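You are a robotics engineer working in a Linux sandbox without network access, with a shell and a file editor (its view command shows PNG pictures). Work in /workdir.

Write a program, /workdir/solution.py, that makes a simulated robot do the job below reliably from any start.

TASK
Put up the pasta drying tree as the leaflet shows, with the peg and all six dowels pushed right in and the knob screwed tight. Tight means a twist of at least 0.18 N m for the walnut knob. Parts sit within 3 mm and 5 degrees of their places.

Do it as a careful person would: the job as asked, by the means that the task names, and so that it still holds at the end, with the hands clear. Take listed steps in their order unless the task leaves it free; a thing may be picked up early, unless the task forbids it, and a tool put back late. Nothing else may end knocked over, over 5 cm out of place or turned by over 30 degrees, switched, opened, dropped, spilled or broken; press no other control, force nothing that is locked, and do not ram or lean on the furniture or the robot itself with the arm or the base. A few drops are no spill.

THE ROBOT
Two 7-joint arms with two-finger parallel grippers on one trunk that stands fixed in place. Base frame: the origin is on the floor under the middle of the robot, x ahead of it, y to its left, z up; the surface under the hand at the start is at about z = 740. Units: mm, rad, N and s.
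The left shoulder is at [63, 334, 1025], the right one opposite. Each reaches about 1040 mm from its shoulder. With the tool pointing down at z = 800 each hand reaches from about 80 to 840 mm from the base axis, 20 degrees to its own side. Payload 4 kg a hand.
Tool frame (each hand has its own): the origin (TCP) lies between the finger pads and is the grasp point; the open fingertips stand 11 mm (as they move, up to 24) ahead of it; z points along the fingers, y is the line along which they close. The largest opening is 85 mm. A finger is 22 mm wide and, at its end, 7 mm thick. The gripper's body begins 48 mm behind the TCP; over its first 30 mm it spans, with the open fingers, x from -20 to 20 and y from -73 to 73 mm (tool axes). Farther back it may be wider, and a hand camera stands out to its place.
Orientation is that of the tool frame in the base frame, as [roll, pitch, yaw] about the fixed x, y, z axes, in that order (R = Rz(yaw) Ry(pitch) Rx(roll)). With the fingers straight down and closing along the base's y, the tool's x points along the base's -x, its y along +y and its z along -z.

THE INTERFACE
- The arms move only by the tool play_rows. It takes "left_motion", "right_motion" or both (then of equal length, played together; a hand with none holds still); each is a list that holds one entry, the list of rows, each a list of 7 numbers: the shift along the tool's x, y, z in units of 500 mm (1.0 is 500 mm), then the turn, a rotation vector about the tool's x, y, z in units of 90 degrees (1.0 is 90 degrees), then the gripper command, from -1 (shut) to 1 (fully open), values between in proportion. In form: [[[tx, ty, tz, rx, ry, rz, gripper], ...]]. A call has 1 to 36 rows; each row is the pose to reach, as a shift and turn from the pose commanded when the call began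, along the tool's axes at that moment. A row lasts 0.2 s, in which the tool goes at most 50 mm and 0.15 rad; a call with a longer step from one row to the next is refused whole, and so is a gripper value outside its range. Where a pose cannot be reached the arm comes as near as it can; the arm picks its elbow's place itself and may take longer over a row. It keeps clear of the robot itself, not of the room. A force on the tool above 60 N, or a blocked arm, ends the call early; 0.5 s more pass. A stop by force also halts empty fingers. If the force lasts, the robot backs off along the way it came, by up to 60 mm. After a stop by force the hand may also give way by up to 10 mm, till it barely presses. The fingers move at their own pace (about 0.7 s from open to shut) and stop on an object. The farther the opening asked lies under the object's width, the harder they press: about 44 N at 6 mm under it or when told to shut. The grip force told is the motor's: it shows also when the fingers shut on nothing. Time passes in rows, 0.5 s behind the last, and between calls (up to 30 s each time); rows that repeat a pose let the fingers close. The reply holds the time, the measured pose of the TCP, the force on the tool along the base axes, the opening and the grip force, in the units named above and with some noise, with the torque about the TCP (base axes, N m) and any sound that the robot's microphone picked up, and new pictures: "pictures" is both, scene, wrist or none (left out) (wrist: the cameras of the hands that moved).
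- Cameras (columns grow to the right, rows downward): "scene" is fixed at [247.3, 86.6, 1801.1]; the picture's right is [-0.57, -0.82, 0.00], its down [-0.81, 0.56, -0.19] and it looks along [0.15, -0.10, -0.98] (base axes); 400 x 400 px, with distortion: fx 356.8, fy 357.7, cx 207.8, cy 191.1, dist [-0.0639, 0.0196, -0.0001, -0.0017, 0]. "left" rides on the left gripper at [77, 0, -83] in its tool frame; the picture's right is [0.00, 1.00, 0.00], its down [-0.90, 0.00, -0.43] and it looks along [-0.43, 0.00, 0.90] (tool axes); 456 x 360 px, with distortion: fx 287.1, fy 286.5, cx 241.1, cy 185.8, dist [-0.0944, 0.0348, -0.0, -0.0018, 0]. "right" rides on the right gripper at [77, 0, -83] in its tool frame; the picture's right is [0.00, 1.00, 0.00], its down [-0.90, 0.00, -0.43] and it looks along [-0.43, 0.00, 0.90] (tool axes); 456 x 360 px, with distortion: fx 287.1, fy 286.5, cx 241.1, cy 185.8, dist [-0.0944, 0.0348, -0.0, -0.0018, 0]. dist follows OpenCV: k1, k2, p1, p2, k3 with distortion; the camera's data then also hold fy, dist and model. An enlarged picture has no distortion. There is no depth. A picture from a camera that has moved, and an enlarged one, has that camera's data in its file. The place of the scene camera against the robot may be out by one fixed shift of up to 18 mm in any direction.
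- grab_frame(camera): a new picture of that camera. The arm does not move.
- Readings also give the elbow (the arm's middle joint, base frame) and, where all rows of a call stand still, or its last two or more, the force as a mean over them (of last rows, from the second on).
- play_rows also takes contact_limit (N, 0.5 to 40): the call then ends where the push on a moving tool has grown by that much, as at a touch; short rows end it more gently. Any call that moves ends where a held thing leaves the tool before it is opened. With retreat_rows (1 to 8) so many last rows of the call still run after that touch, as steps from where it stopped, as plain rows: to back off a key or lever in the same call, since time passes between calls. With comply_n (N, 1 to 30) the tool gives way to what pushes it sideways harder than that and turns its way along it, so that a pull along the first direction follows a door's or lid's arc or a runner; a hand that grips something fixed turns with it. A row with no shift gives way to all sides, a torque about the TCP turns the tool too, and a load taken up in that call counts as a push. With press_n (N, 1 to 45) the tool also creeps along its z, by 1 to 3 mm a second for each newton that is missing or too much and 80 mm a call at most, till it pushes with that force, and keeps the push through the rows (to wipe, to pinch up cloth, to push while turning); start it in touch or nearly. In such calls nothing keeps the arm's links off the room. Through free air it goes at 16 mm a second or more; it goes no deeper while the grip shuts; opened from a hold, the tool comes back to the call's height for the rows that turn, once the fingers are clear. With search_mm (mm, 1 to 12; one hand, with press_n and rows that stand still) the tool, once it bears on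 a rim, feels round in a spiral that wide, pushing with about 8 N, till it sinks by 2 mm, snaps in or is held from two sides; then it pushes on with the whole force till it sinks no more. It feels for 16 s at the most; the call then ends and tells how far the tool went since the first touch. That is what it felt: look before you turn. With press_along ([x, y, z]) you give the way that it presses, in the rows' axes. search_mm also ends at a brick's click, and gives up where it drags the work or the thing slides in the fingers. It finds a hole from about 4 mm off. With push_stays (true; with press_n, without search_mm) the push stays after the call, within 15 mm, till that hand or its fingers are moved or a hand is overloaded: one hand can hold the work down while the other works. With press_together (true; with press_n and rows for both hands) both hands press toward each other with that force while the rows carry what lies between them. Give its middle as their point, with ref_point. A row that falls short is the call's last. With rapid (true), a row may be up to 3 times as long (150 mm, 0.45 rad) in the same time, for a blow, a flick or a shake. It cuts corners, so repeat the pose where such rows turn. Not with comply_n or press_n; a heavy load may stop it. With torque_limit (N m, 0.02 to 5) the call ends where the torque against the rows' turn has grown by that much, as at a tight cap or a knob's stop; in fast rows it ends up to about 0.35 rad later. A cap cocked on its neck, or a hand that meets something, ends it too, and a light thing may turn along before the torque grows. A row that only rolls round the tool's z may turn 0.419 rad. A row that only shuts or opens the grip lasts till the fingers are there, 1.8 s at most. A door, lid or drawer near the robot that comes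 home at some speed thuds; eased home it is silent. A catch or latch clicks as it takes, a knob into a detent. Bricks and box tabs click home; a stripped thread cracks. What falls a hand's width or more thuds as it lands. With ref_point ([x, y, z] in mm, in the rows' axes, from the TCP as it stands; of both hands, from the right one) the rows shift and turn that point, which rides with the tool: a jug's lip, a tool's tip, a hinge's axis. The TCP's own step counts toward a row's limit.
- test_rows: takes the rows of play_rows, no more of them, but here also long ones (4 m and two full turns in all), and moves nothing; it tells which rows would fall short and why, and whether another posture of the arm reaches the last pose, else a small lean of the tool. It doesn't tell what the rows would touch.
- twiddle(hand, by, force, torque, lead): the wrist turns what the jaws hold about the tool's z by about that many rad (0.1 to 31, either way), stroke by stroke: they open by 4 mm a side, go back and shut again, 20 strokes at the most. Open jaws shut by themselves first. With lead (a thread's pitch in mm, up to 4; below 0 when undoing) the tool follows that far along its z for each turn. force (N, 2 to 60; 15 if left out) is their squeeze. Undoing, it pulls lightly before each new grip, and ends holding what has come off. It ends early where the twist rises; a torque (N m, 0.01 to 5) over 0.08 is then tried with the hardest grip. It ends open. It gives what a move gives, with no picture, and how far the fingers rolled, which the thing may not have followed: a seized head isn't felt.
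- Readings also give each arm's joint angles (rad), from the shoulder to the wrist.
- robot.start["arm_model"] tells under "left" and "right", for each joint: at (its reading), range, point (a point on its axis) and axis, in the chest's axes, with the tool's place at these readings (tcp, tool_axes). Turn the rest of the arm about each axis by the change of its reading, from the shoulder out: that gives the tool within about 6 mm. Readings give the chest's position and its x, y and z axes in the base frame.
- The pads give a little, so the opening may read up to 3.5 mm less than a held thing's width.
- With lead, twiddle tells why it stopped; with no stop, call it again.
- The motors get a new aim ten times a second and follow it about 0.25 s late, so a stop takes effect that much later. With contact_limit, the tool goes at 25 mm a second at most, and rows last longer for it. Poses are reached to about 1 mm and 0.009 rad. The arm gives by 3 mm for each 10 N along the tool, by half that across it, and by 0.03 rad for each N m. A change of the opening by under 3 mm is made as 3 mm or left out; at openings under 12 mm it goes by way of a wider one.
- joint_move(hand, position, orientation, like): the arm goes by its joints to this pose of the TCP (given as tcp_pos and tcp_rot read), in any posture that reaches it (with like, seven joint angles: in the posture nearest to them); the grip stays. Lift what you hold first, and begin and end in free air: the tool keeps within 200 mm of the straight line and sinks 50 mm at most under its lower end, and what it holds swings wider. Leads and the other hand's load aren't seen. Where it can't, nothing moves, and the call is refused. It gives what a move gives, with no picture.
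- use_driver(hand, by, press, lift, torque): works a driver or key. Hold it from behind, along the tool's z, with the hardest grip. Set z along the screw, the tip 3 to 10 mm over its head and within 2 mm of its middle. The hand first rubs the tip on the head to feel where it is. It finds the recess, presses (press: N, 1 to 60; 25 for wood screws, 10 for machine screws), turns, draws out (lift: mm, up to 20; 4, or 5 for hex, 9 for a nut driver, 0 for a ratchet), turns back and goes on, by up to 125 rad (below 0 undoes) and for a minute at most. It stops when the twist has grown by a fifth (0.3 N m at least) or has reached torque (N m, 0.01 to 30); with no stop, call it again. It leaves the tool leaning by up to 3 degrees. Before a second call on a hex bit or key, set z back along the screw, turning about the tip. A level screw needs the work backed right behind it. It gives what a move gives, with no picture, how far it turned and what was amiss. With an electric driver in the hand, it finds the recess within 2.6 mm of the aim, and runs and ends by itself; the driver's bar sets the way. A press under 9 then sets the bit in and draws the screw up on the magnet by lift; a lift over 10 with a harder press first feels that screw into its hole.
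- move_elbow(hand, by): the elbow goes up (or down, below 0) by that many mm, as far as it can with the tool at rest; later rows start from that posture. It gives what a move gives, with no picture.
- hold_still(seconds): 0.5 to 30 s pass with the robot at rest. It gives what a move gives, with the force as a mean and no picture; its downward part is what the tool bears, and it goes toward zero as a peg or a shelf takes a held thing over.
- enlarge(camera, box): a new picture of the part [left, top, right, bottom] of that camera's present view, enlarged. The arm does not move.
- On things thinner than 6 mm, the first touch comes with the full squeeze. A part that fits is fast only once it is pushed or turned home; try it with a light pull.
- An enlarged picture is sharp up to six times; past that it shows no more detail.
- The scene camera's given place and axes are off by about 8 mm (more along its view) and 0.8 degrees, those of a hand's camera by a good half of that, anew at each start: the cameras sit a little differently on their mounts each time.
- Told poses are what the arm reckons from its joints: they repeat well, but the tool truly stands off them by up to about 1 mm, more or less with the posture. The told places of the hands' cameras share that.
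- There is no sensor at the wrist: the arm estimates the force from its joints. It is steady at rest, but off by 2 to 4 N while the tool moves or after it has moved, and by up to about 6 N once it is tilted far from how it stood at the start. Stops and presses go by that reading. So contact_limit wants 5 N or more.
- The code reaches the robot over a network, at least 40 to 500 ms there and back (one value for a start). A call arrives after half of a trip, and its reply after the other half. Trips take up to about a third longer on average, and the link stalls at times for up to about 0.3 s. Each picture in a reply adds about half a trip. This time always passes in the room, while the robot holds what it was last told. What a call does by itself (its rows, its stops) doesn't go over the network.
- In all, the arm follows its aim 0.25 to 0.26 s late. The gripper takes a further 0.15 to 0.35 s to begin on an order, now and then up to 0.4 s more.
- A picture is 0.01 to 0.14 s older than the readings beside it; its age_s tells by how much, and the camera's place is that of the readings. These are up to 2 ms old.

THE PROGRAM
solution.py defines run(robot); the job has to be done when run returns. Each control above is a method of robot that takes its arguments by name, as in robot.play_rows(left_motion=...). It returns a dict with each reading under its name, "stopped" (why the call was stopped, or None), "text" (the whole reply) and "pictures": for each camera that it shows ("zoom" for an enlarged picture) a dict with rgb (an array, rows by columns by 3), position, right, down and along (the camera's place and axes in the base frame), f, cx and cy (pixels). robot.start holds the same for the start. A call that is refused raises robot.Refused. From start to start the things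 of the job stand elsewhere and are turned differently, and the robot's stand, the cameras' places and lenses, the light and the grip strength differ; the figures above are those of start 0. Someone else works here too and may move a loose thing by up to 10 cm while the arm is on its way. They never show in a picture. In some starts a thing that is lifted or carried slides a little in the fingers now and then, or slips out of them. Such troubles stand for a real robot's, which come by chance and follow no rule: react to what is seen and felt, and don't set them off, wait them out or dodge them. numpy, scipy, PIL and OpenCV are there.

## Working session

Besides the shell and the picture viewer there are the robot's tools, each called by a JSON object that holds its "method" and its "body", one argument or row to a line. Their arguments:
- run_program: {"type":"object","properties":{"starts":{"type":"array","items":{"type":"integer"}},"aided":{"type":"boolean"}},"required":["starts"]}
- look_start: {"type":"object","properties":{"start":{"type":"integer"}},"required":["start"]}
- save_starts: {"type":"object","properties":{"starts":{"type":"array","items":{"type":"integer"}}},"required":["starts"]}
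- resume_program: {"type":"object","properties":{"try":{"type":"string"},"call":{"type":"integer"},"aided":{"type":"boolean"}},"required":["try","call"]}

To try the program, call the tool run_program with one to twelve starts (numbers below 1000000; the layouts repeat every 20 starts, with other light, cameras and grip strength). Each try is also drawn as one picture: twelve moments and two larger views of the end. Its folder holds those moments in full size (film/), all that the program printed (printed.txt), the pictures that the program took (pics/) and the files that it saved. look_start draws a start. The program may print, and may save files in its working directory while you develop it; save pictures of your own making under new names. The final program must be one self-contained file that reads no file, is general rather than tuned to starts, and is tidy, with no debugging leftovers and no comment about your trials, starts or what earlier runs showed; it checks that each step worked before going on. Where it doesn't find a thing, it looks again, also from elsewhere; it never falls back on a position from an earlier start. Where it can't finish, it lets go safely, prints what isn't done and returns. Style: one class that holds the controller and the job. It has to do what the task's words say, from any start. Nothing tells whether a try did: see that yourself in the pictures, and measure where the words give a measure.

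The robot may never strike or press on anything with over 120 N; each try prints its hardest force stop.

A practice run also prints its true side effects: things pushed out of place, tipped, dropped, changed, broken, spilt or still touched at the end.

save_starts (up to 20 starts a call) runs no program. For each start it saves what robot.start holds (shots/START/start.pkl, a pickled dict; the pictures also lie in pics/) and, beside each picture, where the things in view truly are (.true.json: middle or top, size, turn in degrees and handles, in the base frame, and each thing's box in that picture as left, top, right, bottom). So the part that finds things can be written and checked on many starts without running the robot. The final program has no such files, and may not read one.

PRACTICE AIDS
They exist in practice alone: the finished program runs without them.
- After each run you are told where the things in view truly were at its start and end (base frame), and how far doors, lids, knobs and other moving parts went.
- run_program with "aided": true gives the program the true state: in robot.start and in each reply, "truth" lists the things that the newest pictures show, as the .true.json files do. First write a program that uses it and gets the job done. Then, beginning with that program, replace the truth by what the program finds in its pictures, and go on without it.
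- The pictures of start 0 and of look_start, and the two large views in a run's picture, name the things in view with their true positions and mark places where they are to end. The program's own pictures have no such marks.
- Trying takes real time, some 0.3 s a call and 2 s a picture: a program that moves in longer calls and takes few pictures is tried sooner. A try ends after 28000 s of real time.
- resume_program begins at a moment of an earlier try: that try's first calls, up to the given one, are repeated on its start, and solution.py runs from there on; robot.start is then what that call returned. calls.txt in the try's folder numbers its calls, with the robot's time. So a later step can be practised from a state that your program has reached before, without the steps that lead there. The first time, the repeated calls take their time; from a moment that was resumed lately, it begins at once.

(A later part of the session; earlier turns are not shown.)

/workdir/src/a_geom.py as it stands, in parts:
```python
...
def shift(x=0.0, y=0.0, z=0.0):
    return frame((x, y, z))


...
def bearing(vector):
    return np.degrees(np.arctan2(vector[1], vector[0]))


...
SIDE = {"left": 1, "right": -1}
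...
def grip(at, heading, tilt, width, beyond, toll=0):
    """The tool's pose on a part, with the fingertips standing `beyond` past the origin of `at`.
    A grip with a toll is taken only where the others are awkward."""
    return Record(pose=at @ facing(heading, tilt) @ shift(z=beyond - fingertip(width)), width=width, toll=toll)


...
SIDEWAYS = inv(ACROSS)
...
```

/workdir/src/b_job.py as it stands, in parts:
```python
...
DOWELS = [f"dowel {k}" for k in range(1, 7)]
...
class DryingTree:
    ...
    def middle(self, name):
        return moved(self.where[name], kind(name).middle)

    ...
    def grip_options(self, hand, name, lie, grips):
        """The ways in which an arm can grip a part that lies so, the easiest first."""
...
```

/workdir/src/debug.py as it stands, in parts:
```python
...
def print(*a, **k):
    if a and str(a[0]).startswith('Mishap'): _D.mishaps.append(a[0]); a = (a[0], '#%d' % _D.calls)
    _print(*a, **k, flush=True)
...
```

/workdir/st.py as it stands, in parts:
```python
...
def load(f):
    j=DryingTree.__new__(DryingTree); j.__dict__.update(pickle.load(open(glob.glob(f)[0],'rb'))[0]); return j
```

```bash
cd /workdir && sed -n 420,800p src/b_job.py
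```

```text
            self.park(hand)

    def find(self, hand, name):
        """Looks for a part that is not where it was."""
        last = name if name in self.where else "foot"
        self.search(hand, ["rest", *DOWELS] if name in DOWELS else [name],
                    self.middle(last) if last in self.where else None)
        if name not in self.where:
            raise RuntimeError(f"the {name} is not to be seen")

    def viewpoint(self, hand, target, heading, tilt, distance):
        """The tool's pose that puts a point in the middle of the picture."""
        camera = facing(heading, tilt) @ self.mount[hand]
        return frame(target - distance * camera[:3, 2] - camera[:3, 3], facing(heading, tilt))

    def measure(self, hand, name):
        """Measures a loose part that is in view, roughly where it is thought to be."""
        part, middle = kind(name), self.middle(name)
        view = self.look(hand, np.vstack([extent(self.body(name)) + 18 * way for way in COMPASS]))
        starts = [self.where[name]]
        if not self.fallen(name):
            starts += self.doubts.pop(name, [])
            starts += [guess.pose for blob in self.sightings(view, name) for guess in blob.guesses[:3]
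                       if norm((blob.middle - middle)[:2]) < 18]
        self.refit(name, view, ON_TABLE, frame(middle), starts, least=0)
        starts = [self.where[name] @ double for double in part.doubles]
        return self.refit(name, view, ON_TABLE, frame(self.middle(name)), starts) and self.coloured(name, view)

    def coloured(self, name, view):
        """Whether the picture has the part's colour where the part is thought to be."""
        mask = drawn(view, self.body(name))
        return mask.any() and material(view, kind(name).colour, -1)[mask].mean() > 0.4

    def measure_foot(self, view):
        """Measures the bare foot in a view, with any heading; tells whether it was there."""
        pose = frame(self.where["foot"][:3, 3]) @ turn("z", bearing(self.where["foot"][:3, 0]))
        for spread in (12, 3):
            pose = fit(FOOT[:1], [view], pose, [spread, spread, spread, 0.008, 0.008, 0.001], pose).pose
        starts = [pose @ turn("z", angle) for angle in (0, 15, -15, 30)]
        found = max((fit(FOOT[:4], [view], start, [1.5, 1.5, 2, 0.01, 0.01, 0.12], start @ shift(z=26))
                     for start in starts), key=lambda result: result.support)
        self.where["foot"] = found.pose
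        return found.score > 0.6

    def calibrate(self, hand):
        """Looks at the foot from several sides. That gives the camera's true place on the hand, and the
        foot's pose with the way of its cross hole."""
        if "foot" not in self.where:
            self.find(hand, "foot")
        sights = []
        for heading, tilts in ((10, (15, 0)), (-70, (15, 0)), (-160, (-40, -25)), (-240, (5, -15, -30))):
            poses = [self.viewpoint(hand, self.middle("foot"), -heading * SIDE[hand], t, 240) for t in tilts]
            poses = [pose for pose in poses if self.burden(hand, [pose, shift(z=-15) @ pose], 85) < 2.5]
            if poses:
                self.travel(hand, poses[0])
                view = self.look(hand, extent(self.body("foot")))
                if not self.measure_foot(view):
                    del self.where["foot"]
                    raise RuntimeError("the foot is not where it was seen")
                sights.append((view, self.where["foot"]))

        def misfit(x):
            socket = shift(x[6], x[7], TABLE + 40) @ turn("z", x[8])
            errors = [inv(socket) @ view.camera @ twist(x[:6]) @ inv(view.camera) @ pose @ shift(z=40)
                      for view, pose in sights]
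            return np.concatenate([x[:3] / 25, x[3:6] * 40] + [np.r_[e[:3, 3], 100 * rotvec(e)] for e in errors])

        sights = [(view, pose @ min(SIXTHS, key=lambda s: gap(pose @ s, sights[-1][1])[1])) for view, pose in sights]
        while len(sights) > 2:
            last = sights[-1][1]
            solved = least_squares(misfit, np.r_[np.zeros(6), last[:2, 3], bearing(last[:3, 0])])
            errors = abs(solved.fun[6:]).reshape(-1, 6).max(1)
            if errors.max() < 1.3:
                break
            del sights[errors.argmax()]
        else:
            raise RuntimeError("the views of the foot disagree")
        hole = max(SIXTHS[:3], key=lambda s: sum(
            fit(FOOT, [view], pose @ s, [0.2, 0.2, 0.2, 0.002, 0.002, 0.005], pose).support for view, pose in sights))
        self.mount[hand] = self.mount[hand] @ twist(solved.x[:6])
        self.where["foot"] = shift(*solved.x[6:8], TABLE) @ turn("z", solved.x[8]) @ hole

    def move_tree(self, change):
        for name in self.tree:
            self.where[name] = change @ self.where[name]

    def refit_tree(self, name, view, spread, pivot):
        """Measures one part of the tree anew; the others go with it."""
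        before = self.where[name]
        if not self.refit(name, view, spread, frame(pivot)):
            raise RuntimeError(f"the {name} is not where it was")
        self.where[name], change = before, self.where[name] @ inv(before)
        self.move_tree(change)

    def find_tree(self):
        """Measures the tree anew from high above, wherever it stands and however it is turned."""
        hand, before = "right", self.where["foot"]
        shape = [s for name in self.tree for s in placed(self.body(name), inv(before))]
        for wide in self.tour(hand, self.middle("foot")):
            pose = frame(disc(wide, material(wide, "marble"), TABLE + 26, 80) - self.middle("foot")) @ before
            uv = pixels(wide, extent(placed(FOOT, pose)))
            if (uv < 0).any() or (uv > [WIDTH, HEIGHT]).any() or norm((wide.camera - pose)[:2, 3]) < 90:
                continue
            close = self.look(hand, extent(placed(FOOT, pose)))
            pose = fit(FOOT[:1], [close], pose, [6, 6, 1, 0.004, 0.004, 0.001], pose).pose
            found = max((fit(shape, [wide, close], pose @ turn("z", angle), [1, 1, 0.7, 0.003, 0.003, 0.08], pose)
                         for angle in range(0, 360, 15)),
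                        key=lambda result: result.support - 0.5 * min(gap(result.pose, before)[1], 60))
            if found.score > GOOD_FIT:
                self.move_tree(shift(*found.pose[:2, 3], TABLE) @ turn("z", bearing(found.pose[:3, 0])) @ inv(before))
                return self.park(hand)
        raise RuntimeError("the foot is not to be seen")

    # ------------------------------------------------------------ handling

    def pick(self, hand, name, ends, grips):
        """Takes a loose part with one of these grips that also suits one of its end poses.
        Grips that have failed are noted as balks and not tried again."""
        for _ in range(7):
            if name not in self.where:
                self.find(hand, name)
            hold = self.choose_grip(hand, name, ends, grips)
            if not hold:
                raise RuntimeError(f"there is no way to grip the {name}")
            self.set_fingers(hand, hold.opening)
            if not next(self.routes(hand, shift(z=60) @ self.where[name] @ hold.pose), None):
                self.balks.append((hand, self.where[name] @ hold.pose))
                continue
            self.travel(hand, shift(z=60) @ self.where[name] @ hold.pose)
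            if not self.measure(hand, name):
                self.find(hand, name)
                continue
            hold = self.choose_grip(hand, name, ends, grips, near=self.tool(hand))
            if hold and gap(self.tool(hand), self.where[name] @ hold.pose)[1] < 25 and self.take(hand, name, hold):
                return
        raise RuntimeError(f"the {name} could not be taken")

    def take(self, hand, name, hold):
        """Comes down on a part, makes sure that it is still there, grips it and lifts it; tells whether that worked."""
        goal = self.where[name] @ hold.pose
        self.asked[hand], self.way_out[hand] = hold.opening, shift(z=45) @ goal
        self.glide(hand, shift(z=45) @ goal)
        self.glide(hand, goal, step=5, contact_limit=8)
        arrived = gap(self.tool(hand), goal)[0] < 4
        view = self.look(hand, extent(self.body(name)))
        there = self.refit(name, view, [1, 1, 0.7, 0.004, 0.004, 0.015], frame(self.middle(name)))
        if there and self.coloured(name, view):
            origin = self.where[name]
            if arrived:
                if gap(self.tool(hand), origin @ hold.pose)[0] > 0.8:
                    self.glide(hand, origin @ hold.pose)
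                self.set_fingers(hand, 0)
            if arrived and -4.5 < self.opening(hand) - hold.width < 2:
                self.load[hand] = Record(name=name, pose=inv(self.tool(hand)) @ origin, width=hold.width, origin=origin)
            else:
                self.set_fingers(hand, hold.opening)
                self.balks.append((hand, goal))
        self.glide(hand, shift(z=30 if self.load[hand] else 60) @ self.tool(hand))
        del self.way_out[hand]
        return self.load[hand] is not None

    def grip_options(self, hand, name, lie, grips):
        """The ways in which an arm can grip a part that lies so, the easiest first."""
        options = []
        for twin, hold in product(kind(name).twins, grips):
            tool = lie @ twin @ hold.pose
            if (abs(tool[2, 1]) < 0.25 and tool[2, 2] < -0.5
                    and all(max(gap(tool, pose)) > 4 for balked, pose in self.balks if balked == hand)):
                cost, opening = min((self.burden(hand, [tool, shift(z=60) @ tool], hold.width + play, [name]) + 6 / play,
                                     hold.width + play) for play in (20, 11, 6))
                if cost < np.inf:
                    cost += hold.toll + min(self.burden(hand, [shift(z=z) @ tool for z in (150, 240)], opening), 3)
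                    options.append(Record(**vars(hold), lie=lie @ twin, opening=opening, cost=cost))
        return sorted(options, key=lambda option: option.cost)

    def awkwardness(self, hand, name, hold, ends):
        """How awkward it is to bring a part in this grip to the easiest of its end poses."""
        return min(self.burden(hand, [shift(z=z) @ end @ hold.pose for z in (0, 25)], hold.width, [name, "foot"])
                   for end in ends)

    def choose_grip(self, hand, name, ends, grips, near=None):
        options = self.grip_options(hand, name, self.where[name], grips)
        for hold in options:
            hold.cost += self.awkwardness(hand, name, hold, ends)
            hold.cost += 0 if near is None else gap(hold.lie @ hold.pose, near)[1] / 30
        hold = min(options, key=lambda option: option.cost, default=None)
        if hold and hold.cost < np.inf:
            self.where[name] = hold.lie
            return hold

    def carry(self, hand, name, ends, grips):
        """Moves a loose part to whichever of these poses suits the arm."""
        self.pick(hand, name, ends, grips)
        load = self.load[hand]
        ends = sorted(ends, key=lambda end: gap(end, load.origin)[1] / 200 + self.burden(
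            hand, [shift(z=z) @ end @ inv(load.pose) for z in (3, 25)], load.width + 16))
        free = (end for end in ends if next(self.routes(hand, shift(z=25) @ end @ inv(load.pose)), None))
        self.put_down(hand, next(free, ends[0]))

    def free_places(self, hand, name, lie, grips, shun):
        """Poses of a part on the table, away from all else, in which a hand can take it; the best first."""
        part, places = kind(name), []
        if name == "post":
            lie = max((lie @ sixth for sixth in SIXTHS), key=lambda pose: pose[2, :3] @ self.where[name][2, :3])
        others = [moved(pose, kind(n).skin) for n, pose in self.where.items() if n != name]
        others = cKDTree(np.vstack([*others, *shun, self.backdrop.data]))

        def crowding(place):
            return (max(70 - others.query(moved(place, part.skin))[0].min(), 0) / 20
                    + norm((moved(place, part.middle) - self.middle(name))[:2]) / 400)

        for heading in range(0, 360, 30):
            place = min((shift(x, y * SIDE[hand], TABLE) @ turn("z", heading) @ lie
                         for x in range(400, 601, 40) for y in range(60, 421, 40)), key=crowding)
            places += [(hold.cost + crowding(place), place) for hold in self.grip_options(hand, name, place, grips)[:1]]
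        return [place for _, place in sorted(places, key=lambda option: option[0])]

    def relay(self, hand, name, grips, shun=()):
        """Lays a part at a free place, so turned that this hand can take it with one of these grips.
        A head or knob that can't be set upright in one go is laid on its side first."""
        part = kind(name)
        righting = [hold for hold in part.spare if hold.pose[2, 2] < -0.5]
        for lie, next_grips in zip(part.lies, [grips, righting] if name in ("head", "knob") else [grips]):
            places = self.free_places(hand, name, lie, next_grips, shun)
            for ends, carrier in product((places[:4], places[4:]), (hand, OTHER[hand])):
                if ends and self.choose_grip(carrier, name, ends, part.spare):
                    self.park(OTHER[carrier])
                    self.carry(carrier, name, ends, part.spare)
                    self.study(carrier, [name])
                    return self.park(carrier)
        raise RuntimeError(f"there is no way to grip the {name}")

    def lies_ready(self, hand, name, grips):
        return any(hold.cost < 10 for hold in self.grip_options(hand, name, self.where[name], grips))

    def lay_ready(self, hand, name):
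        """Makes sure that a part lies where and how a hand can grip it for its joint."""
        grips = kind(name).grips
        if name == "post":
            grips = [hold for hold in grips if self.awkwardness(hand, name, hold, self.seats(name)) < np.inf]
        if name not in self.where:
            self.find(hand, name)
        for _ in range(3):
            if not self.lies_ready(hand, name, grips):
                self.relay(hand, name, grips)

    def regard(self, hand, view):
        """Measures how the held part sits in the fingers, also if it has slid or rolled there."""
        load = self.load[hand]
        pivot = view.tool @ shift(z=fingertip(load.width) - 10)
        score = self.refit(load.name, view, IN_FINGERS, pivot)
        if score < 0.75:
            starts = [self.where[load.name] @ slide for slide in SLIDES]
            score += self.refit(load.name, view, 4 * IN_FINGERS, pivot, starts, least=max(score + 0.1, GOOD_FIT))
        if not score:
            raise RuntimeError(f"the {load.name} is not to be seen in the fingers")
        load.pose = inv(view.tool) @ self.where[load.name]

    def let_go(self, hand):
        """Opens the fingers and draws them back."""
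        width, self.load[hand] = self.opening(hand), None
        self.way_out[hand] = self.tool(hand) @ shift(z=-45)
        self.set_fingers(hand, width + 16)
        self.glide(hand, self.way_out.pop(hand))

    def put_down(self, hand, pose, height=25):
        goal = pose @ inv(self.load[hand].pose)
        if max(gap(self.tool(hand), shift(z=height) @ goal)) > 8:
            self.travel(hand, shift(z=height) @ goal)
        self.glide(hand, shift(z=height - 13) @ goal)
        self.glide(hand, shift(z=-0.5) @ goal, step=3, contact_limit=10)
        self.let_go(hand)

    def hold_tree(self, hand, pose, width):
        """Comes along the fingers to this pose on the tree and grips it."""
        self.way_out[hand] = pose @ shift(z=-45)
        self.glide(hand, pose @ shift(z=-35))
        self.glide(hand, pose, step=5, contact_limit=8)
        if gap(self.tool(hand), pose)[0] < 4:
            self.set_fingers(hand, 0)
        if not -4.5 < self.opening(hand) - width < 2.5:
            raise RuntimeError(f"the {hand} hand has no hold on the tree")

    def free_hands(self):
        """Takes the hands out of the work, puts back what they hold, and parks them."""
        for hand in sorted(self.way_out, key=lambda h: not self.load[h]):
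            if not self.load[hand]:
                self.set_fingers(hand, self.opening(hand) + 16)
            self.glide(hand, self.way_out.pop(hand), step=5, contact_limit=25)
        for hand in sorted(SIDE, key=lambda h: bool(self.load[h])):
            if self.load[hand]:
                self.put_down(hand, self.load[hand].origin, 75)
            above = [shift(z=z - self.tool(hand)[2, 3]) @ self.tool(hand) for z in (1110, 1050, 990)]
            above = [pose for pose in above if pose[2, 3] > self.tool(hand)[2, 3] + 10 and self.posture(hand, pose)]
            if above:
                self.glide(hand, above[0])
            self.park(hand)

    # ------------------------------------------------------------ joining

    def mouths(self, name):
        """The frames of the holes that a part may go into, on its host; z is the way in."""
        if name == "post":
            return "foot", [half @ shift(z=66) @ FLIP for half in HALVES]
        if name == "peg":
            far = abs(wrapped(bearing(self.where["foot"][:3, 0]) - PEG_HEADING)) > 90
            return "foot", [HALVES[int(far)] @ shift(-15.5, 0, 47) @ ACROSS]
        if name == "head":
            return "post", [sixth @ shift(z=215.5) @ FLIP for sixth in SIXTHS]
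        if name == "knob":
            return "head", [sixth @ shift(z=38) @ FLIP for sixth in SIXTHS]
        return "head", [self.face()]

    def face(self):
        """The mouth of the hole in the head that is being worked on. The holes are filled anticlockwise."""
        faces = [sixth @ shift(-29, 0, 13) @ ACROSS for sixth in SIXTHS]
        dowels = [moved(inv(self.where["head"]), self.middle(name)) for name in self.tree if name in DOWELS]
        if dowels:
            return faces[(round(bearing(-dowels[-1]) / 60) + (not self.pending)) % 6]
        return min(faces, key=lambda face: abs(self.askew(face)))

    def askew(self, face):
        """By how much the tree has to turn for this hole to look towards the left hand."""
        return wrapped(DOWEL_SIDE - bearing(-(self.where["head"] @ face)[:3, 2]))

    def seats(self, name):
        host, mouths = self.mouths(name)
        return [self.where[host] @ mouth @ shift(z=kind(name).depth) @ inv(kind(name).lead) for mouth in mouths]

    def hole(self, joint):
        return self.where[joint.host] @ joint.mouth

    def depth(self, joint):
        return (inv(self.hole(joint)) @ self.where[joint.name] @ kind(joint.name).lead)[2, 3]

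    def inserted(self, joint, depth):
        """The tool's pose that holds the part in line with its hole, at this depth."""
        return self.hole(joint) @ shift(z=depth) @ inv(self.load[joint.hand].pose @ kind(joint.name).lead)

    def watch(self, joint, back):
        """Measures the held part and its hole in one picture, which reaches so far back from the mouth."""
        hole = self.hole(joint)
        view = self.look(joint.hand, moved(hole, [(x, y, z) for x in (-24, 24) for y in (-24, 24) for z in (-back, 30)]))
        self.regard(joint.hand, view)
        self.refit_tree(joint.host, view, [1.5, 1.5, 1, 0.006, 0.006, 0.03], hole[:3, 3])

    def bring(self, hand, name, standoff, aside=0.0):
        """Takes a part and brings it before its hole, a little aside so that the camera sees both."""
        self.pick(hand, name, self.seats(name), kind(name).grips)
        host, mouths = self.mouths(name)
        joints = [Record(hand=hand, name=name, host=host, mouth=mouth, standoff=standoff, aside=aside,
                         felt=False, force=0) for mouth in mouths]
        joint = min(joints, key=lambda j: self.burden(
            hand, [self.inserted(j, -standoff), self.inserted(j, kind(name).depth)], self.load[hand].width, self.tree))
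        self.travel(hand, self.inserted(joint, -standoff - 15) @ shift(x=-aside))
        return joint

    def line_up(self, joint):
        hand, aside = joint.hand, shift(x=-joint.aside)
        for _ in range(4):
            self.glide(hand, self.inserted(joint, -joint.standoff) @ aside)
            self.watch(joint, joint.standoff + 40)
            distance, angle = gap(self.tool(hand), self.inserted(joint, -joint.standoff) @ aside)
            if distance < 3 and angle < 2:
                self.glide(hand, self.inserted(joint, -joint.standoff))
                self.way_out[hand] = self.inserted(joint, -joint.standoff - 15)
                return
        raise RuntimeError(f"the {joint.name} does not come in line")

    def press(self, joint, force, **options):
        way = self.tool(joint.hand)[:3, :3].T @ self.hole(joint)[:3, 2]
        self.play(joint.hand, np.zeros((8, 6)), press_n=force, press_along=way.tolist(), **options)

    def push_in(self, joint, forces, least):
        """Pushes the held part into its hole, harder and harder, till it is seen to be home and the hand has gone
        that far too. It is let go if it is at least so deep."""
        hand, home = joint.hand, kind(joint.name).depth
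        self.line_up(joint)
        mouth, way = self.inserted(joint, 0)[:3, 3], self.hole(joint)[:3, 2]
        self.glide(hand, self.inserted(joint, home + 2), step=3, contact_limit=forces[0] + 4)
        for force in (*forces, forces[-1]):
```

```bash
cd /workdir && sed -n 800,1160p src/b_job.py
```

```text
        for force in (*forces, forces[-1]):
            self.press(joint, force)
            self.watch(joint, 50)
            gone = (self.tool(hand)[:3, 3] - mouth) @ way
            depth = min(self.depth(joint), gone + 10)
            if depth > home - 0.8 or min(depth, gone) < 6:
                break
        if force > 6:
            self.press(joint, 6)
        if depth < least:
            raise RuntimeError(f"the {joint.name} does not go in")
        self.joined(joint)
        self.let_go(hand)

    def joined(self, joint):
        self.load[joint.hand] = None
        self.where[joint.name] = self.hole(joint) @ shift(z=kind(joint.name).depth) @ inv(kind(joint.name).lead)
        self.tree.append(joint.name)

    def squeeze(self, force, shifts):
        """Presses the hands towards each other while each shifts by so much; tells where they then are."""
        motions = {}
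        for hand, way in zip(SIDE, shifts):
            row = np.r_[self.tool(hand)[:3, :3].T @ way, 0, 0, 0]
            motions.update(self.motion(hand, np.outer([0.4, 0.8, 1, 1, 1, 1], row)))
        stopped = self.order("play_rows", **motions, press_n=force, press_together=True, ref_point=[0, 0, 0])
        if stopped and LOST_TOUCH not in stopped:
            raise RuntimeError(f"the hands were stopped: {stopped}")
        return np.array([self.tool(hand)[:3, 3] for hand in SIDE])

    def squeeze_in(self, joint, depth, force, limit):
        """Presses a dowel, now so deep, into the braced head; tells whether it was felt to come home.
        Loaded arms give sideways, which would jam it, so the hands are steered back onto their lines."""
        way, home = self.hole(joint)[:3, 2], kind(joint.name).depth
        places = origins = np.array([self.tool(hand)[:3, 3] for hand in SIDE])
        start, mended, moving_force = (places[0] - places[1]) @ way - depth, np.zeros((2, 3)), 0
        for _ in range(16):
            mend = np.clip((origins - places) @ (np.eye(3) - np.outer(way, way)), -2, 2)
            places, mended = self.squeeze(force, mend), mended + mend
            last, depth = depth, (places[0] - places[1]) @ way - start
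            moving_force = force if depth - last > 0.7 else moving_force
            felt = depth > home - 1 and force > moving_force + 3
            if felt or depth > home + 6 or force == limit and depth - last < 0.5:
                break
            if depth - last < 2.5 or depth > home - 1:
                force = min(force + 4, limit)
        self.squeeze(1, -mended)
        return felt

    def dowel_depth(self, joint):
        """Measures how deep a dowel sits, from where its outer end and the head are in one picture."""
        view = self.look("left", np.vstack([extent(self.body(name)) for name in (joint.name, "head")]))
        self.refit_tree("head", view, [2.5, 2.5, 0.7, 0.006, 0.006, 0.025], self.middle("head"))
        starts = [self.hole(joint) @ shift(z=depth - 75) for depth in (19, 13, 7)]
        if self.refit(joint.name, view, [0.15, 0.15, 3, 0.02, 0.02, 0.001], self.hole(joint), starts):
            return self.depth(joint)

    def dowel_end(self, joint):
        """Measures a dowel from both sides, which shows how far it droops; tells where its outer end is."""
        above, views = self.tool("left"), []
        for aside in (-45, 45):
            self.glide("left", above @ shift(y=aside))
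            views.append(self.look("left", extent(self.body(joint.name))))
        if not self.refit(joint.name, views[1], [0.7, 0.7, 3, 0.04, 0.04, 0.001], self.hole(joint), earlier=views[:1]):
            raise RuntimeError(f"the {joint.name} is not where it was")
        return moved(self.where[joint.name], [0, 0, -75])

    def push_by_end(self, joint):
        """Pushes a dowel that sits in its hole further in, with the edge of the shut fingers against its end.
        They lean, since the wrist is too weak for a hard push across the hand."""
        end, hole = self.dowel_end(joint), self.hole(joint)
        way, sag = hole[:3, 2], hole[2, 3] - end[2]
        touches = {tilt: prod(end - 1.5 * UP, bearing(-way), -tilt, 0) for tilt in (35, 45, 25, 12)}
        back = frame(-15 * way)
        touch = touches[min(touches, key=lambda t: self.burden("left", [back @ touches[t]], 0, self.tree)
                            + abs(t - 37) / 6)]
        self.set_fingers("left", 0)
        self.travel("left", back @ touch)
        self.way_out["left"] = back @ touch
        if self.glide("left", frame(11 * way) @ touch, step=2, contact_limit=6):
            span = gap(self.tool("left"), self.tool("right"))[0]
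            if norm(np.subtract(*self.squeeze(7, [sag * UP, 0 * UP]))) > span - 4:
                joint.felt = self.squeeze_in(joint, self.depth(joint), 21, 45)
        self.glide("left", back @ self.tool("left"))
        del self.way_out["left"]

    # ------------------------------------------------------------ the steps

    def set_foot(self):
        """Sets the foot where both hands can work on it, with its cross hole towards the right hand.
        Loose parts that lie in the way are laid aside first."""
        here = self.where["foot"]
        spots = np.vstack([here[:2, 3], TREE_SPOT + np.mgrid[-45:106:15, -90:91:15].reshape(2, -1).T])
        clear = {name: cdist(spots, moved(pose, kind(name).skin)[:, :2]).min(1) - 80
                 for name, pose in self.where.items() if name != "foot"}
        behind = self.backdrop.query(np.c_[spots, np.full(len(spots), TABLE + 229)])[0]
        away = norm(spots - TREE_SPOT, axis=1)
        cost = np.clip(away - 50, 0, None) + 0.2 * norm(spots - here[:2, 3], axis=1) + 3 * np.clip(210 - behind, 0, None)
        for name, room in clear.items():
            cost += np.clip(90 - 2 * room, 0, 60 if name in STACK else 500) + 30 * (room < 15)
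        if "rest" in self.where:
            cost += np.clip(300 - norm(spots - self.middle("rest")[:2], axis=1), 0, None)
        best = (cost - 15 * (np.arange(len(spots)) == 0)).argmin()
        ends = [shift(*spots[best], TABLE) @ turn("z", PEG_HEADING) @ half for half in HALVES]
        for name in STACK:
            if name in clear and clear[name][best] < 15:
                self.relay("right", name, kind(name).grips, [moved(ends[0], kind("foot").skin * [1.3, 1.3, 1])])
        if not any(gap(here, end)[0] < 20 and gap(here, end)[1] < 15 for end in ends):
            self.carry("right", "foot", ends, kind("foot").grips)

    def fit_post(self):
        self.lay_ready("right", "post")
        self.push_in(self.bring("right", "post", 10), (6, 12, 18), 38.5)

    def hold_post(self, side):
        """Grips the post low down with the left hand, from about this side."""
        holds = [grip(frame(self.middle("foot") + 79 * UP), side + a, -70, 22, 13).pose for a in (-30, 30)]
        hold = min(holds, key=lambda p: self.burden("left", [p, p @ shift(z=-60)], 40, self.tree))
        self.set_fingers("left", 46)
        self.travel("left", hold @ shift(z=-60))
        hold = inv(self.where["foot"]) @ hold
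        view = self.look("left", extent(self.body("foot")))
        self.refit_tree("foot", view, [2, 2, 0.7, 0.004, 0.004, 0.04], self.middle("foot"))
        self.hold_tree("left", self.where["foot"] @ hold, 22)

    def peg_depth(self, joint):
        """Measures from the side how deep the peg sits."""
        hole = self.hole(joint)
        poses = [self.viewpoint("right", hole[:3, 3], bearing(hole[:3, 2]) + side, tilt, 240)
                 for side in (-90, -65, -45, 65, 90) for tilt in (5, 20)]
        self.travel("right", min(poses, key=lambda pose: self.burden("right", [pose], self.opening("right"))))
        view = self.look("right", moved(hole, [(x, y, z) for x in (-35, 35) for y in (-35, 35) for z in (-45, 50)]))
        self.refit_tree("foot", view, [2, 2, 0.7, 0.004, 0.004, 0.03], hole[:3, 3])
        starts = [hole @ shift(z=-out) for out in range(0, 30, 5)]
        if not self.refit("peg", view, [0.3, 0.3, 2.5, 0.02, 0.02, 0.02], hole, starts):
            raise RuntimeError("the peg is not to be seen in the foot")
        return self.depth(joint)

    def nudge_peg(self, joint):
        """Pushes the peg by its end with the shut fingers, harder each time."""
        way = self.hole(joint)[:3, 2]
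        touch = prod(moved(self.where["peg"], [0, 0, -22]), bearing(way), 30, 0)
        joint.force, clear = min(joint.force + 12, 36), frame(20 * UP - 20 * way) @ touch
        self.set_fingers("right", 0)
        self.travel("right", clear)
        self.way_out["right"] = clear
        self.glide("right", frame(-8 * way) @ touch)
        self.glide("right", frame((60 - self.depth(joint)) * way) @ touch, step=2, contact_limit=joint.force)
        self.glide("right", self.way_out.pop("right"))
        self.set_fingers("right", 50)

    def fit_peg(self):
        """Pushes the peg in with the right hand while the left holds the post."""
        if not self.pending:
            self.lay_ready("right", "peg")
        joint = self.pending or self.bring("right", "peg", 8)
        self.hold_post(bearing(self.hole(joint)[:3, 2]))
        if self.pending:
            self.nudge_peg(joint)
        else:
            self.push_in(joint, (11, 16, 22), 12)
        self.pending = joint
        self.let_go("left")
        self.park("left")
        if self.peg_depth(joint) < kind("peg").depth - 1.2:
            raise RuntimeError("the peg is not right in")
        self.pending = None

    def fit_head(self):
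        self.lay_ready("right", "head")
        self.push_in(self.bring("right", "head", 20, 38), (6, 12, 18), 24)

    def fit_knob(self):
        """Sets the knob on the stud and screws it down till the twist has risen well past the one asked."""
        if self.pending:
            self.hold_from_above("knob", kind("knob").grips[0])
        else:
            self.lay_ready("right", "knob")
            joint = self.bring("right", "knob", 10, 20)
            self.line_up(joint)
            self.glide("right", self.inserted(joint, 12), step=2, contact_limit=6)
            if self.depth(joint) < 2:
                raise RuntimeError("the knob does not go on the stud")
            self.press(joint, 2)
            self.joined(joint)
            self.pending = joint
        for _ in range(5):
            if "torque asked" in self.order("twiddle", hand="right", by=12, force=15, torque=KNOB_TWIST, lead=1.0):
                break
        else:
            raise RuntimeError("the knob does not come tight")
        self.let_go("right")
        view = self.look("right", extent(self.body("knob") + self.body("head")))
        self.refit_tree("head", view, [2, 2, 0.7, 0.006, 0.006, 0.06], self.middle("head"))
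        if not self.refit("knob", view, [0.5, 0.5, 2, 0.01, 0.01, 0.001], frame(self.middle("knob"))):
            raise RuntimeError("the knob is not to be seen on the head")
        if self.depth(self.pending) < kind("knob").depth - 2.5:
            raise RuntimeError("the knob has stuck before it is down")
        self.pending = None

    def hold_from_above(self, name, hold, heading=180):
        """Has a look at the head, and grips it or the knob with the right hand, from near this heading."""
        pose = min((sixth @ hold.pose for sixth in SIXTHS),
                   key=lambda pose: abs(wrapped(bearing(-(self.where[name] @ pose)[:3, 0]) - heading)))
        self.view_head(shift(z=45) @ self.where[name] @ pose)
        self.hold_tree("right", self.where[name] @ pose, hold.width)

    def view_head(self, pose):
        if self.asked["right"] < 75:
            self.set_fingers("right", 85)
        self.travel("right", pose)
        view = self.look("right", extent(self.body("head")))
        self.refit_tree("head", view, [3, 3, 0.7, 0.004, 0.004, 0.06], self.middle("head"))

    def turn_tree(self, face):
        """Turns the tree by its head till a hole looks towards the left hand.
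        The turn goes a little too far and back, which centres the post in its socket."""
        for _ in range(4):
            if abs(self.askew(face)) < 8:
                return
            self.hold_from_above("head", ABOVE_DOWELS, 180 - np.clip(self.askew(face), -70, 70) / 2)
            before, width = self.tool("right"), self.opening("right")
            roll = -np.radians(np.clip(self.askew(face), -70, 70))
            beyond = roll + 0.045 * np.sign(roll)
            rolls = [*np.linspace(0, beyond, int(abs(roll) / 0.1) + 2)[1:], beyond, beyond, roll, roll]
            self.play("right", np.outer(rolls, [0, 0, 0, 0, 0, 1]))
            if abs(self.opening("right") - width) > 2:
                raise RuntimeError("the head has slipped in the fingers")
            self.move_tree(self.tool("right") @ inv(before))
            self.let_go("right")
        raise RuntimeError("the tree does not turn")

    def brace(self, face):
        """Sets the right hand's fingertips behind the head, on either side of the opposite hole."""
        def behind(distance):
            far = self.where["head"] @ face @ shift(z=58 + distance)
            return prod(far[:3, 3], bearing(far[:3, 2]), -45, 15)

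        self.view_head(shift(z=55) @ behind(4))
        self.set_fingers("right", 15)
        self.way_out["right"] = shift(z=55) @ behind(8)
        self.glide("right", shift(z=28) @ behind(4))
        self.glide("right", behind(0.7), step=3, contact_limit=6)
        if gap(self.tool("right"), behind(0.7))[0] > 3:
            raise RuntimeError("the right hand does not come down behind the head")

    def next_dowel(self):
        """Of the loose dowels that can be gripped, the one that lies uppermost and nearest to the tree."""
        loose = [name for name in DOWELS if name not in self.tree]
        known = sorted((name for name in loose if name in self.where),
                       key=lambda name: norm(self.middle(name) - self.middle("foot")) - 30 * self.middle(name)[2])
        ready = (name for name in known if self.lies_ready("left", name, kind(name).grips))
        movable = (name for name in known for hand in SIDE
                   if self.grip_options(hand, name, self.where[name], kind(name).spare))
        return next(ready, None) or next(movable, loose[0])

    def start_dowel(self, name):
        """Takes a dowel and pushes it in as hard as the grip allows."""
        joint = self.bring("left", name, 8)
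        self.line_up(joint)
        self.glide("left", self.inserted(joint, 20), step=2, contact_limit=6)
        self.squeeze(7, np.zeros((2, 3)))
        if self.depth(joint) < 4.5:
            self.press(joint, 8, search_mm=5)
        depth = self.depth(joint)
        if depth < 4.5:
            raise RuntimeError(f"the {joint.name} does not go into its hole")
        self.joined(joint)
        self.pending = joint
        joint.felt = self.squeeze_in(joint, depth, 14, 0.6 * self.reading["left_gripper_force"])
        self.let_go("left")

    def finish_dowel(self):
        """Pushes the last dowel by its end till it is seen to be home."""
        joint, pushes, misses = self.pending, 0, 0
        while True:
            viewpoint = self.hole(joint) @ shift(z=-60) @ kind("dowel").grips[0].pose @ shift(z=-50 - 50 * misses)
            if gap(self.tool("left"), viewpoint)[0] > 25:
                self.travel("left", viewpoint)
            depth = self.dowel_depth(joint)
            if depth is None and misses:
                self.tree.remove(joint.name)
                self.pending = None
                raise RuntimeError(f"the {joint.name} is not to be seen in the head")
            if depth is None:
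                misses += 1
            elif depth > kind("dowel").depth - (1.6 if pushes > 1 else 0.9 if joint.felt else 0.2):
                self.pending = None
                return self.glide("left", frame(40 * UP - 90 * self.hole(joint)[:3, 2]) @ self.tool("left"))
            elif pushes == 3:
                raise RuntimeError(f"the {joint.name} does not go right in")
            else:
                self.push_by_end(joint)
                self.set_fingers("left", 26)
                pushes += 1

    def fit_dowel(self):
        """Pushes a dowel in with the left hand while the right backs the head."""
        face = self.face()
        self.turn_tree(face)
        if self.pending:
            self.brace(face)
        else:
            name = self.next_dowel()
            self.lay_ready("left", name)
            self.brace(face)
            self.start_dowel(name)
        self.finish_dowel()
        self.glide("right", self.way_out.pop("right"))

    def fit_foot(self):
        self.calibrate("right")
        self.set_foot()
        self.park("right")
        self.calibrate("left")
        self.park("left")
        if abs(wrapped(bearing(self.where["foot"][:3, 0]) - PEG_HEADING, 180)) > 25:
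            raise RuntimeError("the foot's cross hole does not look towards the right hand")
        self.tree.append("foot")

    def remaining(self):
        unfinished = [self.pending.name] if self.pending else []
        return unfinished + [name for name in STACK + DOWELS if name not in self.tree]

    def take_stock(self):
        """Frees the hands and looks for everything anew."""
        self.free_hands()
        if len(self.tree) > 1:
            self.find_tree()
        else:
            self.tree = []
        self.survey()

    def work(self):
        """Does one step after another, and takes stock before the first and after each mishap."""
        mishaps, in_a_row = 0, 0
        while self.remaining() and mishaps < 15 and in_a_row < 5:
            try:
                if in_a_row or not self.where:
                    self.take_stock()
                getattr(self, "fit_" + family(self.remaining()[0]))()
                in_a_row = 0
            except (RuntimeError, self.robot.Refused) as mishap:
                print(f"Mishap: {mishap}.")
                self.upset.update(map(family, self.remaining()[:1]))
                mishaps, in_a_row = mishaps + 1, in_a_row + 1
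        for _ in range(3):
            try:
                self.free_hands()
                break
            except (RuntimeError, self.robot.Refused) as mishap:
                print(f"Mishap: {mishap}.")
        print(f"Not done: {', '.join(self.remaining())}." if self.remaining() else "The tree is up.")


def run(robot):
    DryingTree(robot).work()
```

```bash
cd /workdir && cat st.py views.py ed.py rg.sh && cat t11.py && ls runs | tail -30 && ls runs/033_start3 | grep state | tail -5
```

```text
import pickle,time,sys,glob
exec(open('src/a_geom.py').read()); exec(open('src/b_job.py').read())
np.set_printoptions(precision=2,suppress=True,linewidth=200)
def load(f):
    j=DryingTree.__new__(DryingTree); j.__dict__.update(pickle.load(open(glob.glob(f)[0],'rb'))[0]); return j
from st import *
import json,os
def getview(f, hand='right', mount=None, opening=85, tone=None):
    """a view from a saved zoom picture (f without extension)"""
    d=json.load(open(f+'.json')); rgb=cv2.imread(f+'.png')[...,::-1].astype(np.float32)
    s=json.load(open(os.path.dirname(f)+'/000_%s.json'%hand))
    cam=frame(d['position'],Rotation.from_matrix(np.c_[d['right'],d['down'],d['along']]).as_matrix())
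    told=frame([77,0,-83],Rotation.from_matrix(np.c_[[0,1,0],[-.9,0,-.43],[-.43,0,.9]]).as_matrix())
    tool=cam@inv(told)
    v=Record(hand=hand,tool=tool,camera=cam if mount is None else tool@mount,f=d['f'],centre=np.array([d['cx'],d['cy']]),fingers=placed(fingers(opening),tool))
    v.smooth,v.tones=cv2.GaussianBlur(rgb,(0,0),.7),tones(rgb); v.blind=grown(silhouette(v,v.fingers),11)
    if tone is not None: v.tones-=tone
    return v
def piccall(run, call):
    calls=[int(l.split()[0]) for l in open(run+'/calls.txt') if 'enlarge' in l]
    return sorted(glob.glob(run+'/pics/*zoom.png'),key=lambda f:int(os.path.basename(f).split('_')[0]))[calls.index(call)][:-4]
class Ed:
    def __init__(s,f): s.f=f; s.s=open(f).read()
    def sub(s,start,end,new):
        a=s.s.index(start); b=s.s.index(end,a) if end else len(s.s)
        s.s=s.s[:a]+new+s.s[b:]; s.w()
    def rep(s,a,b):
        assert s.s.count(a)==1,(s.s.count(a),a)
        s.s=s.s.replace(a,b); s.w()
    def w(s): open(s.f,'w').write(s.s)
J=Ed('src/b_job.py'); G=Ed('src/a_geom.py'); D=Ed('src/debug.py')
#!/bin/bash
# rg.sh run from to [all]: log between calls
awk -v a=$2 -v b=$3 '{ if (match($0, /#[0-9]+/)) n=substr($0,RSTART+1,RLENGTH-1)+0; if (n>=a && n<=b) print }' runs/$1/log.txt | if [ -z "$4" ]; then grep -v "^ *#[0-9]* [lr] play\|> travel\|> let_go"; else cat; fi | sed 's/^ *//; s/stopped in row [0-9]* ([a-z]* hand): //' | uniq | cut -c1-${W:-150}
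from views import *
j=load('runs/032_start11/state_384*'); j.upset={'knob'}
for c in (379,382,418,432):
    h='left' if c==432 else 'right'
    v=getview(piccall('runs/032_start11',c),h,j.mount[h],tone=j.table_tone[h]); print(c,[(b.middle.round(),round(b.guesses[0].overlap,2)) for b in j.sightings(v,'knob')])
for c in (379,418):
    v=getview(piccall('runs/032_start11',c),'right',j.mount['right'],tone=j.table_tone['right'])
    u=pixels(v,np.array([240,-278,757.])).astype(int); print(u, v.tones[u[1]-12:u[1]+22:3,u[0]].round(2).tolist())
    for s in (0,1,-1):
        for b in blobs(v,material(v,'walnut',s),756):
            if b.patch[u[1],u[0]]:
                around = grown(b.patch, 15) & ~grown(b.patch, 7); g=material(v,'table')|material(v,'marble')|v.blind
                print(s,b.whole,round(b.length),round(b.width),g[around].mean().round(2),guesses(v,b,kind('knob'),kind('knob').lies,740)[0].overlap)
030_start2
030_start3
030_start4
030_start5
030_start6
030_start7
030_start8
030_start9
031_start1
031_start10
031_start13
031_start4
032_start0
032_start11
032_start14
032_start16
032_start19
032_start3
032_start5
032_start9
033_start12
033_start15
033_start16
033_start17
033_start19
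033_start2
033_start3
033_start6
033_start7
033_start8
state_668_fit_dowel.pkl
state_732_fit_dowel.pkl
state_788_fit_dowel.pkl
state_901_fit_dowel.pkl
state_976_fit_dowel.pkl
```

```bash
cd /workdir && cat dry.py | head -120; cat dry5.py; cat dry4.py
```

```text
"""kinematic dry run on true layouts"""
from st import *
import json,re,io,contextlib
def layout(s):
    T={}
    for f in glob.glob(f'shots/{s}/pics/*true.json'):
        for t in json.load(open(f))['things']: T[(t['name'],tuple(t['centre']))]=t
    return list(T.values())
class Fake:
    class Refused(Exception): pass
    def __init__(r,s):
        r.start=pickle.load(open(f'shots/{s}/start.pkl','rb')); r.r={k:v for k,v in r.start.items() if k!='pictures'}; r.width={'left':0,'right':0}; r.notes=[]; r.n=0; r.cost=0
    def put(r,h,T,q):
        r.r=dict(r.r); r.r[h+'_tcp_pos']=T[:3,3].tolist(); r.r[h+'_tcp_rot']=Rotation.from_matrix(T[:3,:3]).as_euler('xyz').tolist(); r.r[h+'_joint angles']=list(q); r.r['stopped']=None; r.r[h+'_gripper_force']=39
    def joint_move(r,hand,position,orientation,like):
        r.n+=1; r.put(hand,frame(position,Rotation.from_euler('xyz',orientation).as_matrix()),like); return r.r
    def play_rows(r,**a):
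        r.n+=1
        for h in SIDE:
            if h+'_motion' in a:
                row=np.array(a[h+'_motion'][0][-1]); T=r.job.tool(h)@twist(row[:6]*([500]*3+[np.pi/2]*3)); q=r.job.joints(h)
                opts=[j for sw in range(-15,80,5) for j,e in inverse(h,T,sw) if (abs(j)<JOINT_RANGE).all()]
                if not opts: r.notes.append(f'{h} unreachable {T[:3,3].round()}')
                else:
                    q2=min(opts,key=lambda j:norm(j-q))
                    if abs(q2-q).max()>1.3: r.notes.append(f'{h} jump {abs(q2-q).max():.1f} at {T[:3,3].round()}')
                    q=q2
                r.put(h,T,q); r.r[h+'_opening']=max((row[6]+1)*42.5,r.width[h] if row[6]==-1 else 0)
        return r.r
    def twiddle(r,**a): r.r=dict(r.r,stopped='torque asked',right_opening=38); return r.r
class Dry(DryingTree):
    def look(s,hand,points=None): s.robot.n+=2; return Record(hand=hand,tool=s.tool(hand))
    def refit(s,*a,**k): return 1
    def study(s,*a): pass
    def measure(s,*a): return True
    def coloured(s,*a): return True
    def find_tree(s): pass
    def search(s,hand,names,near=None):
        for k,v in enumerate(s.tour(hand,near) if names else []):
            if k: break
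        for n in names:
            if n not in s.tree and n not in s.where: s.where[n]=s.truth[n]
    def calibrate(s,hand):
        n=0
        for heading, tilts in ((10, (15, 0)), (-70, (15, 0)), (-160, (-40, -25)), (-240, (5, -15, -30))):
            poses = [s.viewpoint(hand, s.middle("foot"), -heading * SIDE[hand], t, 240) for t in tilts]
            poses = [pose for pose in poses if s.burden(hand, [pose,shift(z=-15) @ pose], 85) < 2.5]
            if poses: s.travel(hand,poses[0]); n+=1
        if n<4: s.robot.notes.append(f'{hand} {n} views')
    def take(s,hand,name,hold):
        s.robot.width[hand]=hold.width; ok=super().take(hand,name,hold)
        if hold.toll: s.robot.notes.append(f'{name} toll')
        return ok
    def relay(s,hand,name,*a): s.robot.notes.append('relay '+name); super().relay(hand,name,*a)
    def hold_tree(s,hand,pose,width): s.robot.width[hand]=width; super().hold_tree(hand,pose,width)
    def push_by_end(s,j): s.robot.width['left']=0; super().push_by_end(j)
    def squeeze(s,*a): return np.array([s.tool(h)[:3,3] for h in SIDE])
    def squeeze_in(s,*a): return True
    def dowel_depth(s,j):
        j.n=getattr(j,'n',0)+1; return 10 if j.n==1 and len(s.tree) in (6,11) else 19
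    def routes(s,hand,pose):
        for r in super().routes(hand,pose):
            s.last=r; yield r
    def travel(s,hand,pose):
        q=s.joints(hand); s.last=None; sl=None
        r=next(s.routes(hand,pose),None)
        if r is not None:
            sl=s.slack(hand,[q]+[j for _,j in r])
            if sl<0: s.robot.notes.append(f'{hand} slack {sl:.0f} to {pose[:3,3].round()} ({len(s.tree)})')
        super().travel(hand,pose)
def make(s,flip,cls=Dry):
    r=Fake(s); j=cls(r); r.job=j; j.truth={}; k=0; rng=np.random.default_rng(s); leaf=None
    for t in layout(s):
        n=t['name'].split()[-1]; at=shift(*t['centre'][:2],TABLE); y=t['yaw']
        if n=='foot': j.truth[n]=at@turn('z',y+90)
        if n in('head','knob'): j.truth[n]=at@turn('z',y+30)
        if n=='post': j.truth[n]=at@turn('z',y+180*(flip&1))@PARTS['post'].lies[0]
        if n=='peg': j.truth[n]=at@turn('z',y+90+180*(flip>>1))@PARTS['peg'].lies[0]
        if n=='rest':
            j.truth[n]=at@turn('z',y+90)
            for k in range(6): j.truth[f'dowel {k+1}']=j.truth[n]@shift(0,34*k-85,16)@PARTS['dowel'].lies[0]
        if n=='leaflet': leaf=at@turn('z',y+90)
    leaf=shift(850,0,TABLE) if leaf is None else leaf
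    edge=moved(leaf,[(-96,y,0) for y in range(-210,211,12)])
    j.backdrop=cKDTree([(x+.45*h,y,TABLE+h) for x,y,_ in edge for h in range(0,290,12)])
    return j
if __name__=='__main__':
    for a in sys.argv[2:]:
        t=time.time(); j=make(int(a),int(sys.argv[1])); o=io.StringIO()
        with contextlib.redirect_stdout(o): j.work()
        print(a,'%.0fs'%(time.time()-t),j.robot.n,j.where['foot'][:2,3].round(),' | '.join(dict.fromkeys(o.getvalue().strip().split('\n'))),list(dict.fromkeys(j.robot.notes)),flush=True)
from dry4 import *
import traceback
S,name,pose,n0=pickle.load(open(sys.argv[1],'rb')); f='pre_%d_%d.pkl'%(S,n0)
j=make(S,1)
try: j.__dict__.update(pickle.load(open(f,'rb'))[0]); j.robot.r=pickle.load(open(f,'rb'))[1]
except FileNotFoundError:
    j.take_stock()
    while len(j.tree)<n0: getattr(j,'fit_'+family(j.remaining()[0]))()
    pickle.dump(({k:v for k,v in j.__dict__.items() if k not in('robot','last')},j.robot.r),open(f,'wb'))
j.where[name]=pose; j.upset.add(family(name))
if name in DOWELS: j.next_dowel=lambda:name
tr=Dry.travel
def travel(s,h,p):
    try: tr(s,h,p)
    except RuntimeError:
        print('  noway',h,'from',s.tool(h)[:3,3].round(),s.tool(h)[:3,2].round(2),'to',p[:3,3].round(),p[:3,2].round(2),p[:3,0].round(2),s.posture(h,p),[x.name for x in traceback.extract_stack()][-5:-1]); raise
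Dry.travel=travel
for a in range(2):
    try: j.free_hands(); getattr(j,'fit_'+family(name))(); print(sys.argv[1],'OK',j.robot.notes[-3:]); break
    except RuntimeError as e: print(sys.argv[1],e,[(h,len(j.grip_options(h,name,j.where[name],kind(name).spare))) for h in SIDE],len(j.balks))
"""kinematic trial of picking up fallen parts"""
from dry import *
import copy
def clone(j):
    r=j.robot; st=r.start; r.start=None; k=copy.deepcopy(j); r.start=st; return k
def trial(j,name,rng):
    part=kind(name); k=clone(j); o=k.middle(name); t=k.middle('foot')
    others=cKDTree(np.vstack([moved(p,kind(n).cloud.data) for n,p in k.where.items() if n!=name]+[k.backdrop.data]))
    while 1:
        at=o+rng.uniform(0,.9)*(t-o)+rng.normal(size=3)*45
        li={'knob':rng.choice([0,1,1,2,3]),'head':rng.choice([0,0,1])}.get(name,0)
        pose=shift(*at[:2],TABLE)@turn('z',rng.uniform(0,360))@part.lies[li]@(SIXTHS[rng.integers(6)] if name=='post' else EYE)
        pts=moved(pose,part.cloud.data)
        if others.query(pts)[0].min()>2.5 and pts[:,0].min()>255 and norm((at-t)[:2])>80: break
    k.where[name]=pose; k.upset.add(family(name)); k.robot.notes=[]; msgs=[]; n0=len(k.tree)
    if name in DOWELS: k.next_dowel=lambda:name
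    for a in range(5):
        try:
            k.free_hands(); getattr(k,'fit_'+family(name))(); break
        except RuntimeError as e: msgs.append(str(e))
    if msgs or VERB: print(S,name,len(j.tree),'lie',li,at[:2].round(),round(bearing(pose[:3,2])),'from tree %.0f'%norm((at-t)[:2]),'gap %.0f'%others.query(pts)[0].min(),'OK' if len(k.tree)>n0 else 'FAIL',len(msgs),list(dict.fromkeys(msgs)),[x for x in dict.fromkeys(k.robot.notes) if 'toll' not in x],flush=True)
    if len(k.tree)==n0: pickle.dump((S,name,pose,n0),open('fail_%d_%s_%d.pkl'%(S,family(name),n0),'wb'))
    return len(k.tree)>n0
VERB=0
if __name__=='__main__':
  tot={}
  for S in map(int,sys.argv[2:]):
    j=make(S,1); rng=np.random.default_rng(S+100*int(sys.argv[1])); j.take_stock()
    while j.remaining():
        name=j.remaining()[0]; name=j.next_dowel() if name in DOWELS else name
        if name!='foot' and len(j.tree) not in (6,7,9): tot.setdefault(family(name),[]).append(trial(j,name,rng))
        getattr(j,'fit_'+family(name))()
  print({k:(sum(v),len(v)) for k,v in tot.items()})
```

```bash
cd /workdir && for s in 3 16 19; do ls runs/033_start$s | grep _end; done; cat > t12.py <<'E'
from dry import *
for s in (3,16,19):
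    j=load(f'runs/033_start{s}/state_*_end.pkl')
    print(s,j.tree,j.middle('foot').round(), [round(bearing(j.middle(n)-j.middle('foot'))) for n in j.tree if n in DOWELS])
    for n in DOWELS:
        if n not in j.tree and n in j.where:
            print(n,j.middle(n).round(),j.where[n][:3,2].round(2),len(j.balks))
            j.balks=[]
            for x,tilt,bey in product((0,-35,35,-55,55,-66,66),(0,-28,-40,-50),(-1,)):
                g=grip(SIDEWAYS@shift(x=x),0,tilt,10,3.5 if tilt==0 else -1 if tilt>-45 else -3)
                r=[[round(o.cost,1) for o in j.grip_options(h,n,j.where[n],[g])] for h in SIDE]
                if any(r): print('  ',x,tilt,r)
E
python3 t12.py
```

```text
state_1251_end.pkl
state_1201_end.pkl
state_1251_end.pkl
3 ['foot', 'post', 'peg', 'head', 'knob', 'dowel 1', 'dowel 2', 'dowel 3', 'dowel 5', 'dowel 4'] [434. -26. 766.] [166, -135, -75, -15, 45]
dowel 6 [523. 233. 761.] [ 0.07 -1.    0.  ] 0
   0 0 [[np.float64(0.6), np.float64(0.6)], []]
   0 -28 [[np.float64(0.6)], []]
   0 -40 [[np.float64(0.7)], []]
   0 -50 [[np.float64(0.8)], []]
   -35 0 [[np.float64(0.6), np.float64(0.6)], [np.float64(4.7)]]
   -35 -28 [[np.float64(0.6), np.float64(0.7)], [np.float64(0.9)]]
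   -35 -40 [[np.float64(0.7)], []]
   -35 -50 [[np.float64(0.8)], []]
   35 0 [[np.float64(0.6), np.float64(0.6)], [np.float64(4.7)]]
   35 -28 [[np.float64(0.7)], []]
   35 -40 [[np.float64(0.8)], []]
   35 -50 [[np.float64(1.3)], []]
   -55 0 [[np.float64(0.7), np.float64(0.9)], [np.float64(4.2)]]
   -55 -28 [[np.float64(0.6), np.float64(0.7)], [np.float64(1.2)]]
   -55 -40 [[np.float64(0.7)], []]
   -55 -50 [[np.float64(0.7)], []]
   55 0 [[np.float64(0.6), np.float64(0.7)], [np.float64(3.9)]]
   55 -28 [[np.float64(0.7)], []]
   55 -40 [[np.float64(0.8)], []]
   -66 0 [[np.float64(0.7), np.float64(2.0)], [np.float64(5.1)]]
   -66 -28 [[np.float64(0.6), np.float64(0.7)], [np.float64(1.5)]]
   -66 -40 [[np.float64(0.6)], []]
   -66 -50 [[np.float64(0.7)], []]
   66 0 [[np.float64(0.6), np.float64(0.7)], [np.float64(3.7)]]
   66 -28 [[np.float64(0.7)], []]
   66 -40 [[np.float64(0.9)], []]
16 ['foot', 'post', 'peg', 'head', 'knob', 'dowel 1', 'dowel 2', 'dowel 4', 'dowel 6', 'dowel 5'] [338.  53. 766.] [165, -135, -76, -17, 43]
dowel 3 [390. 136. 747.] [ 1.   -0.09  0.02] 0
   35 -50 [[np.float64(4.8)], []]
   55 -50 [[np.float64(5.2)], []]
   66 -40 [[np.float64(4.2)], []]
19 ['foot', 'post', 'peg', 'head', 'knob', 'dowel 3', 'dowel 2', 'dowel 1', 'dowel 5', 'dowel 4'] [500. -29. 766.] [-134, -74, -13, 46, 106]
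dowel 6 [502.  51. 744.] [0.99 0.15 0.  ] 0
```

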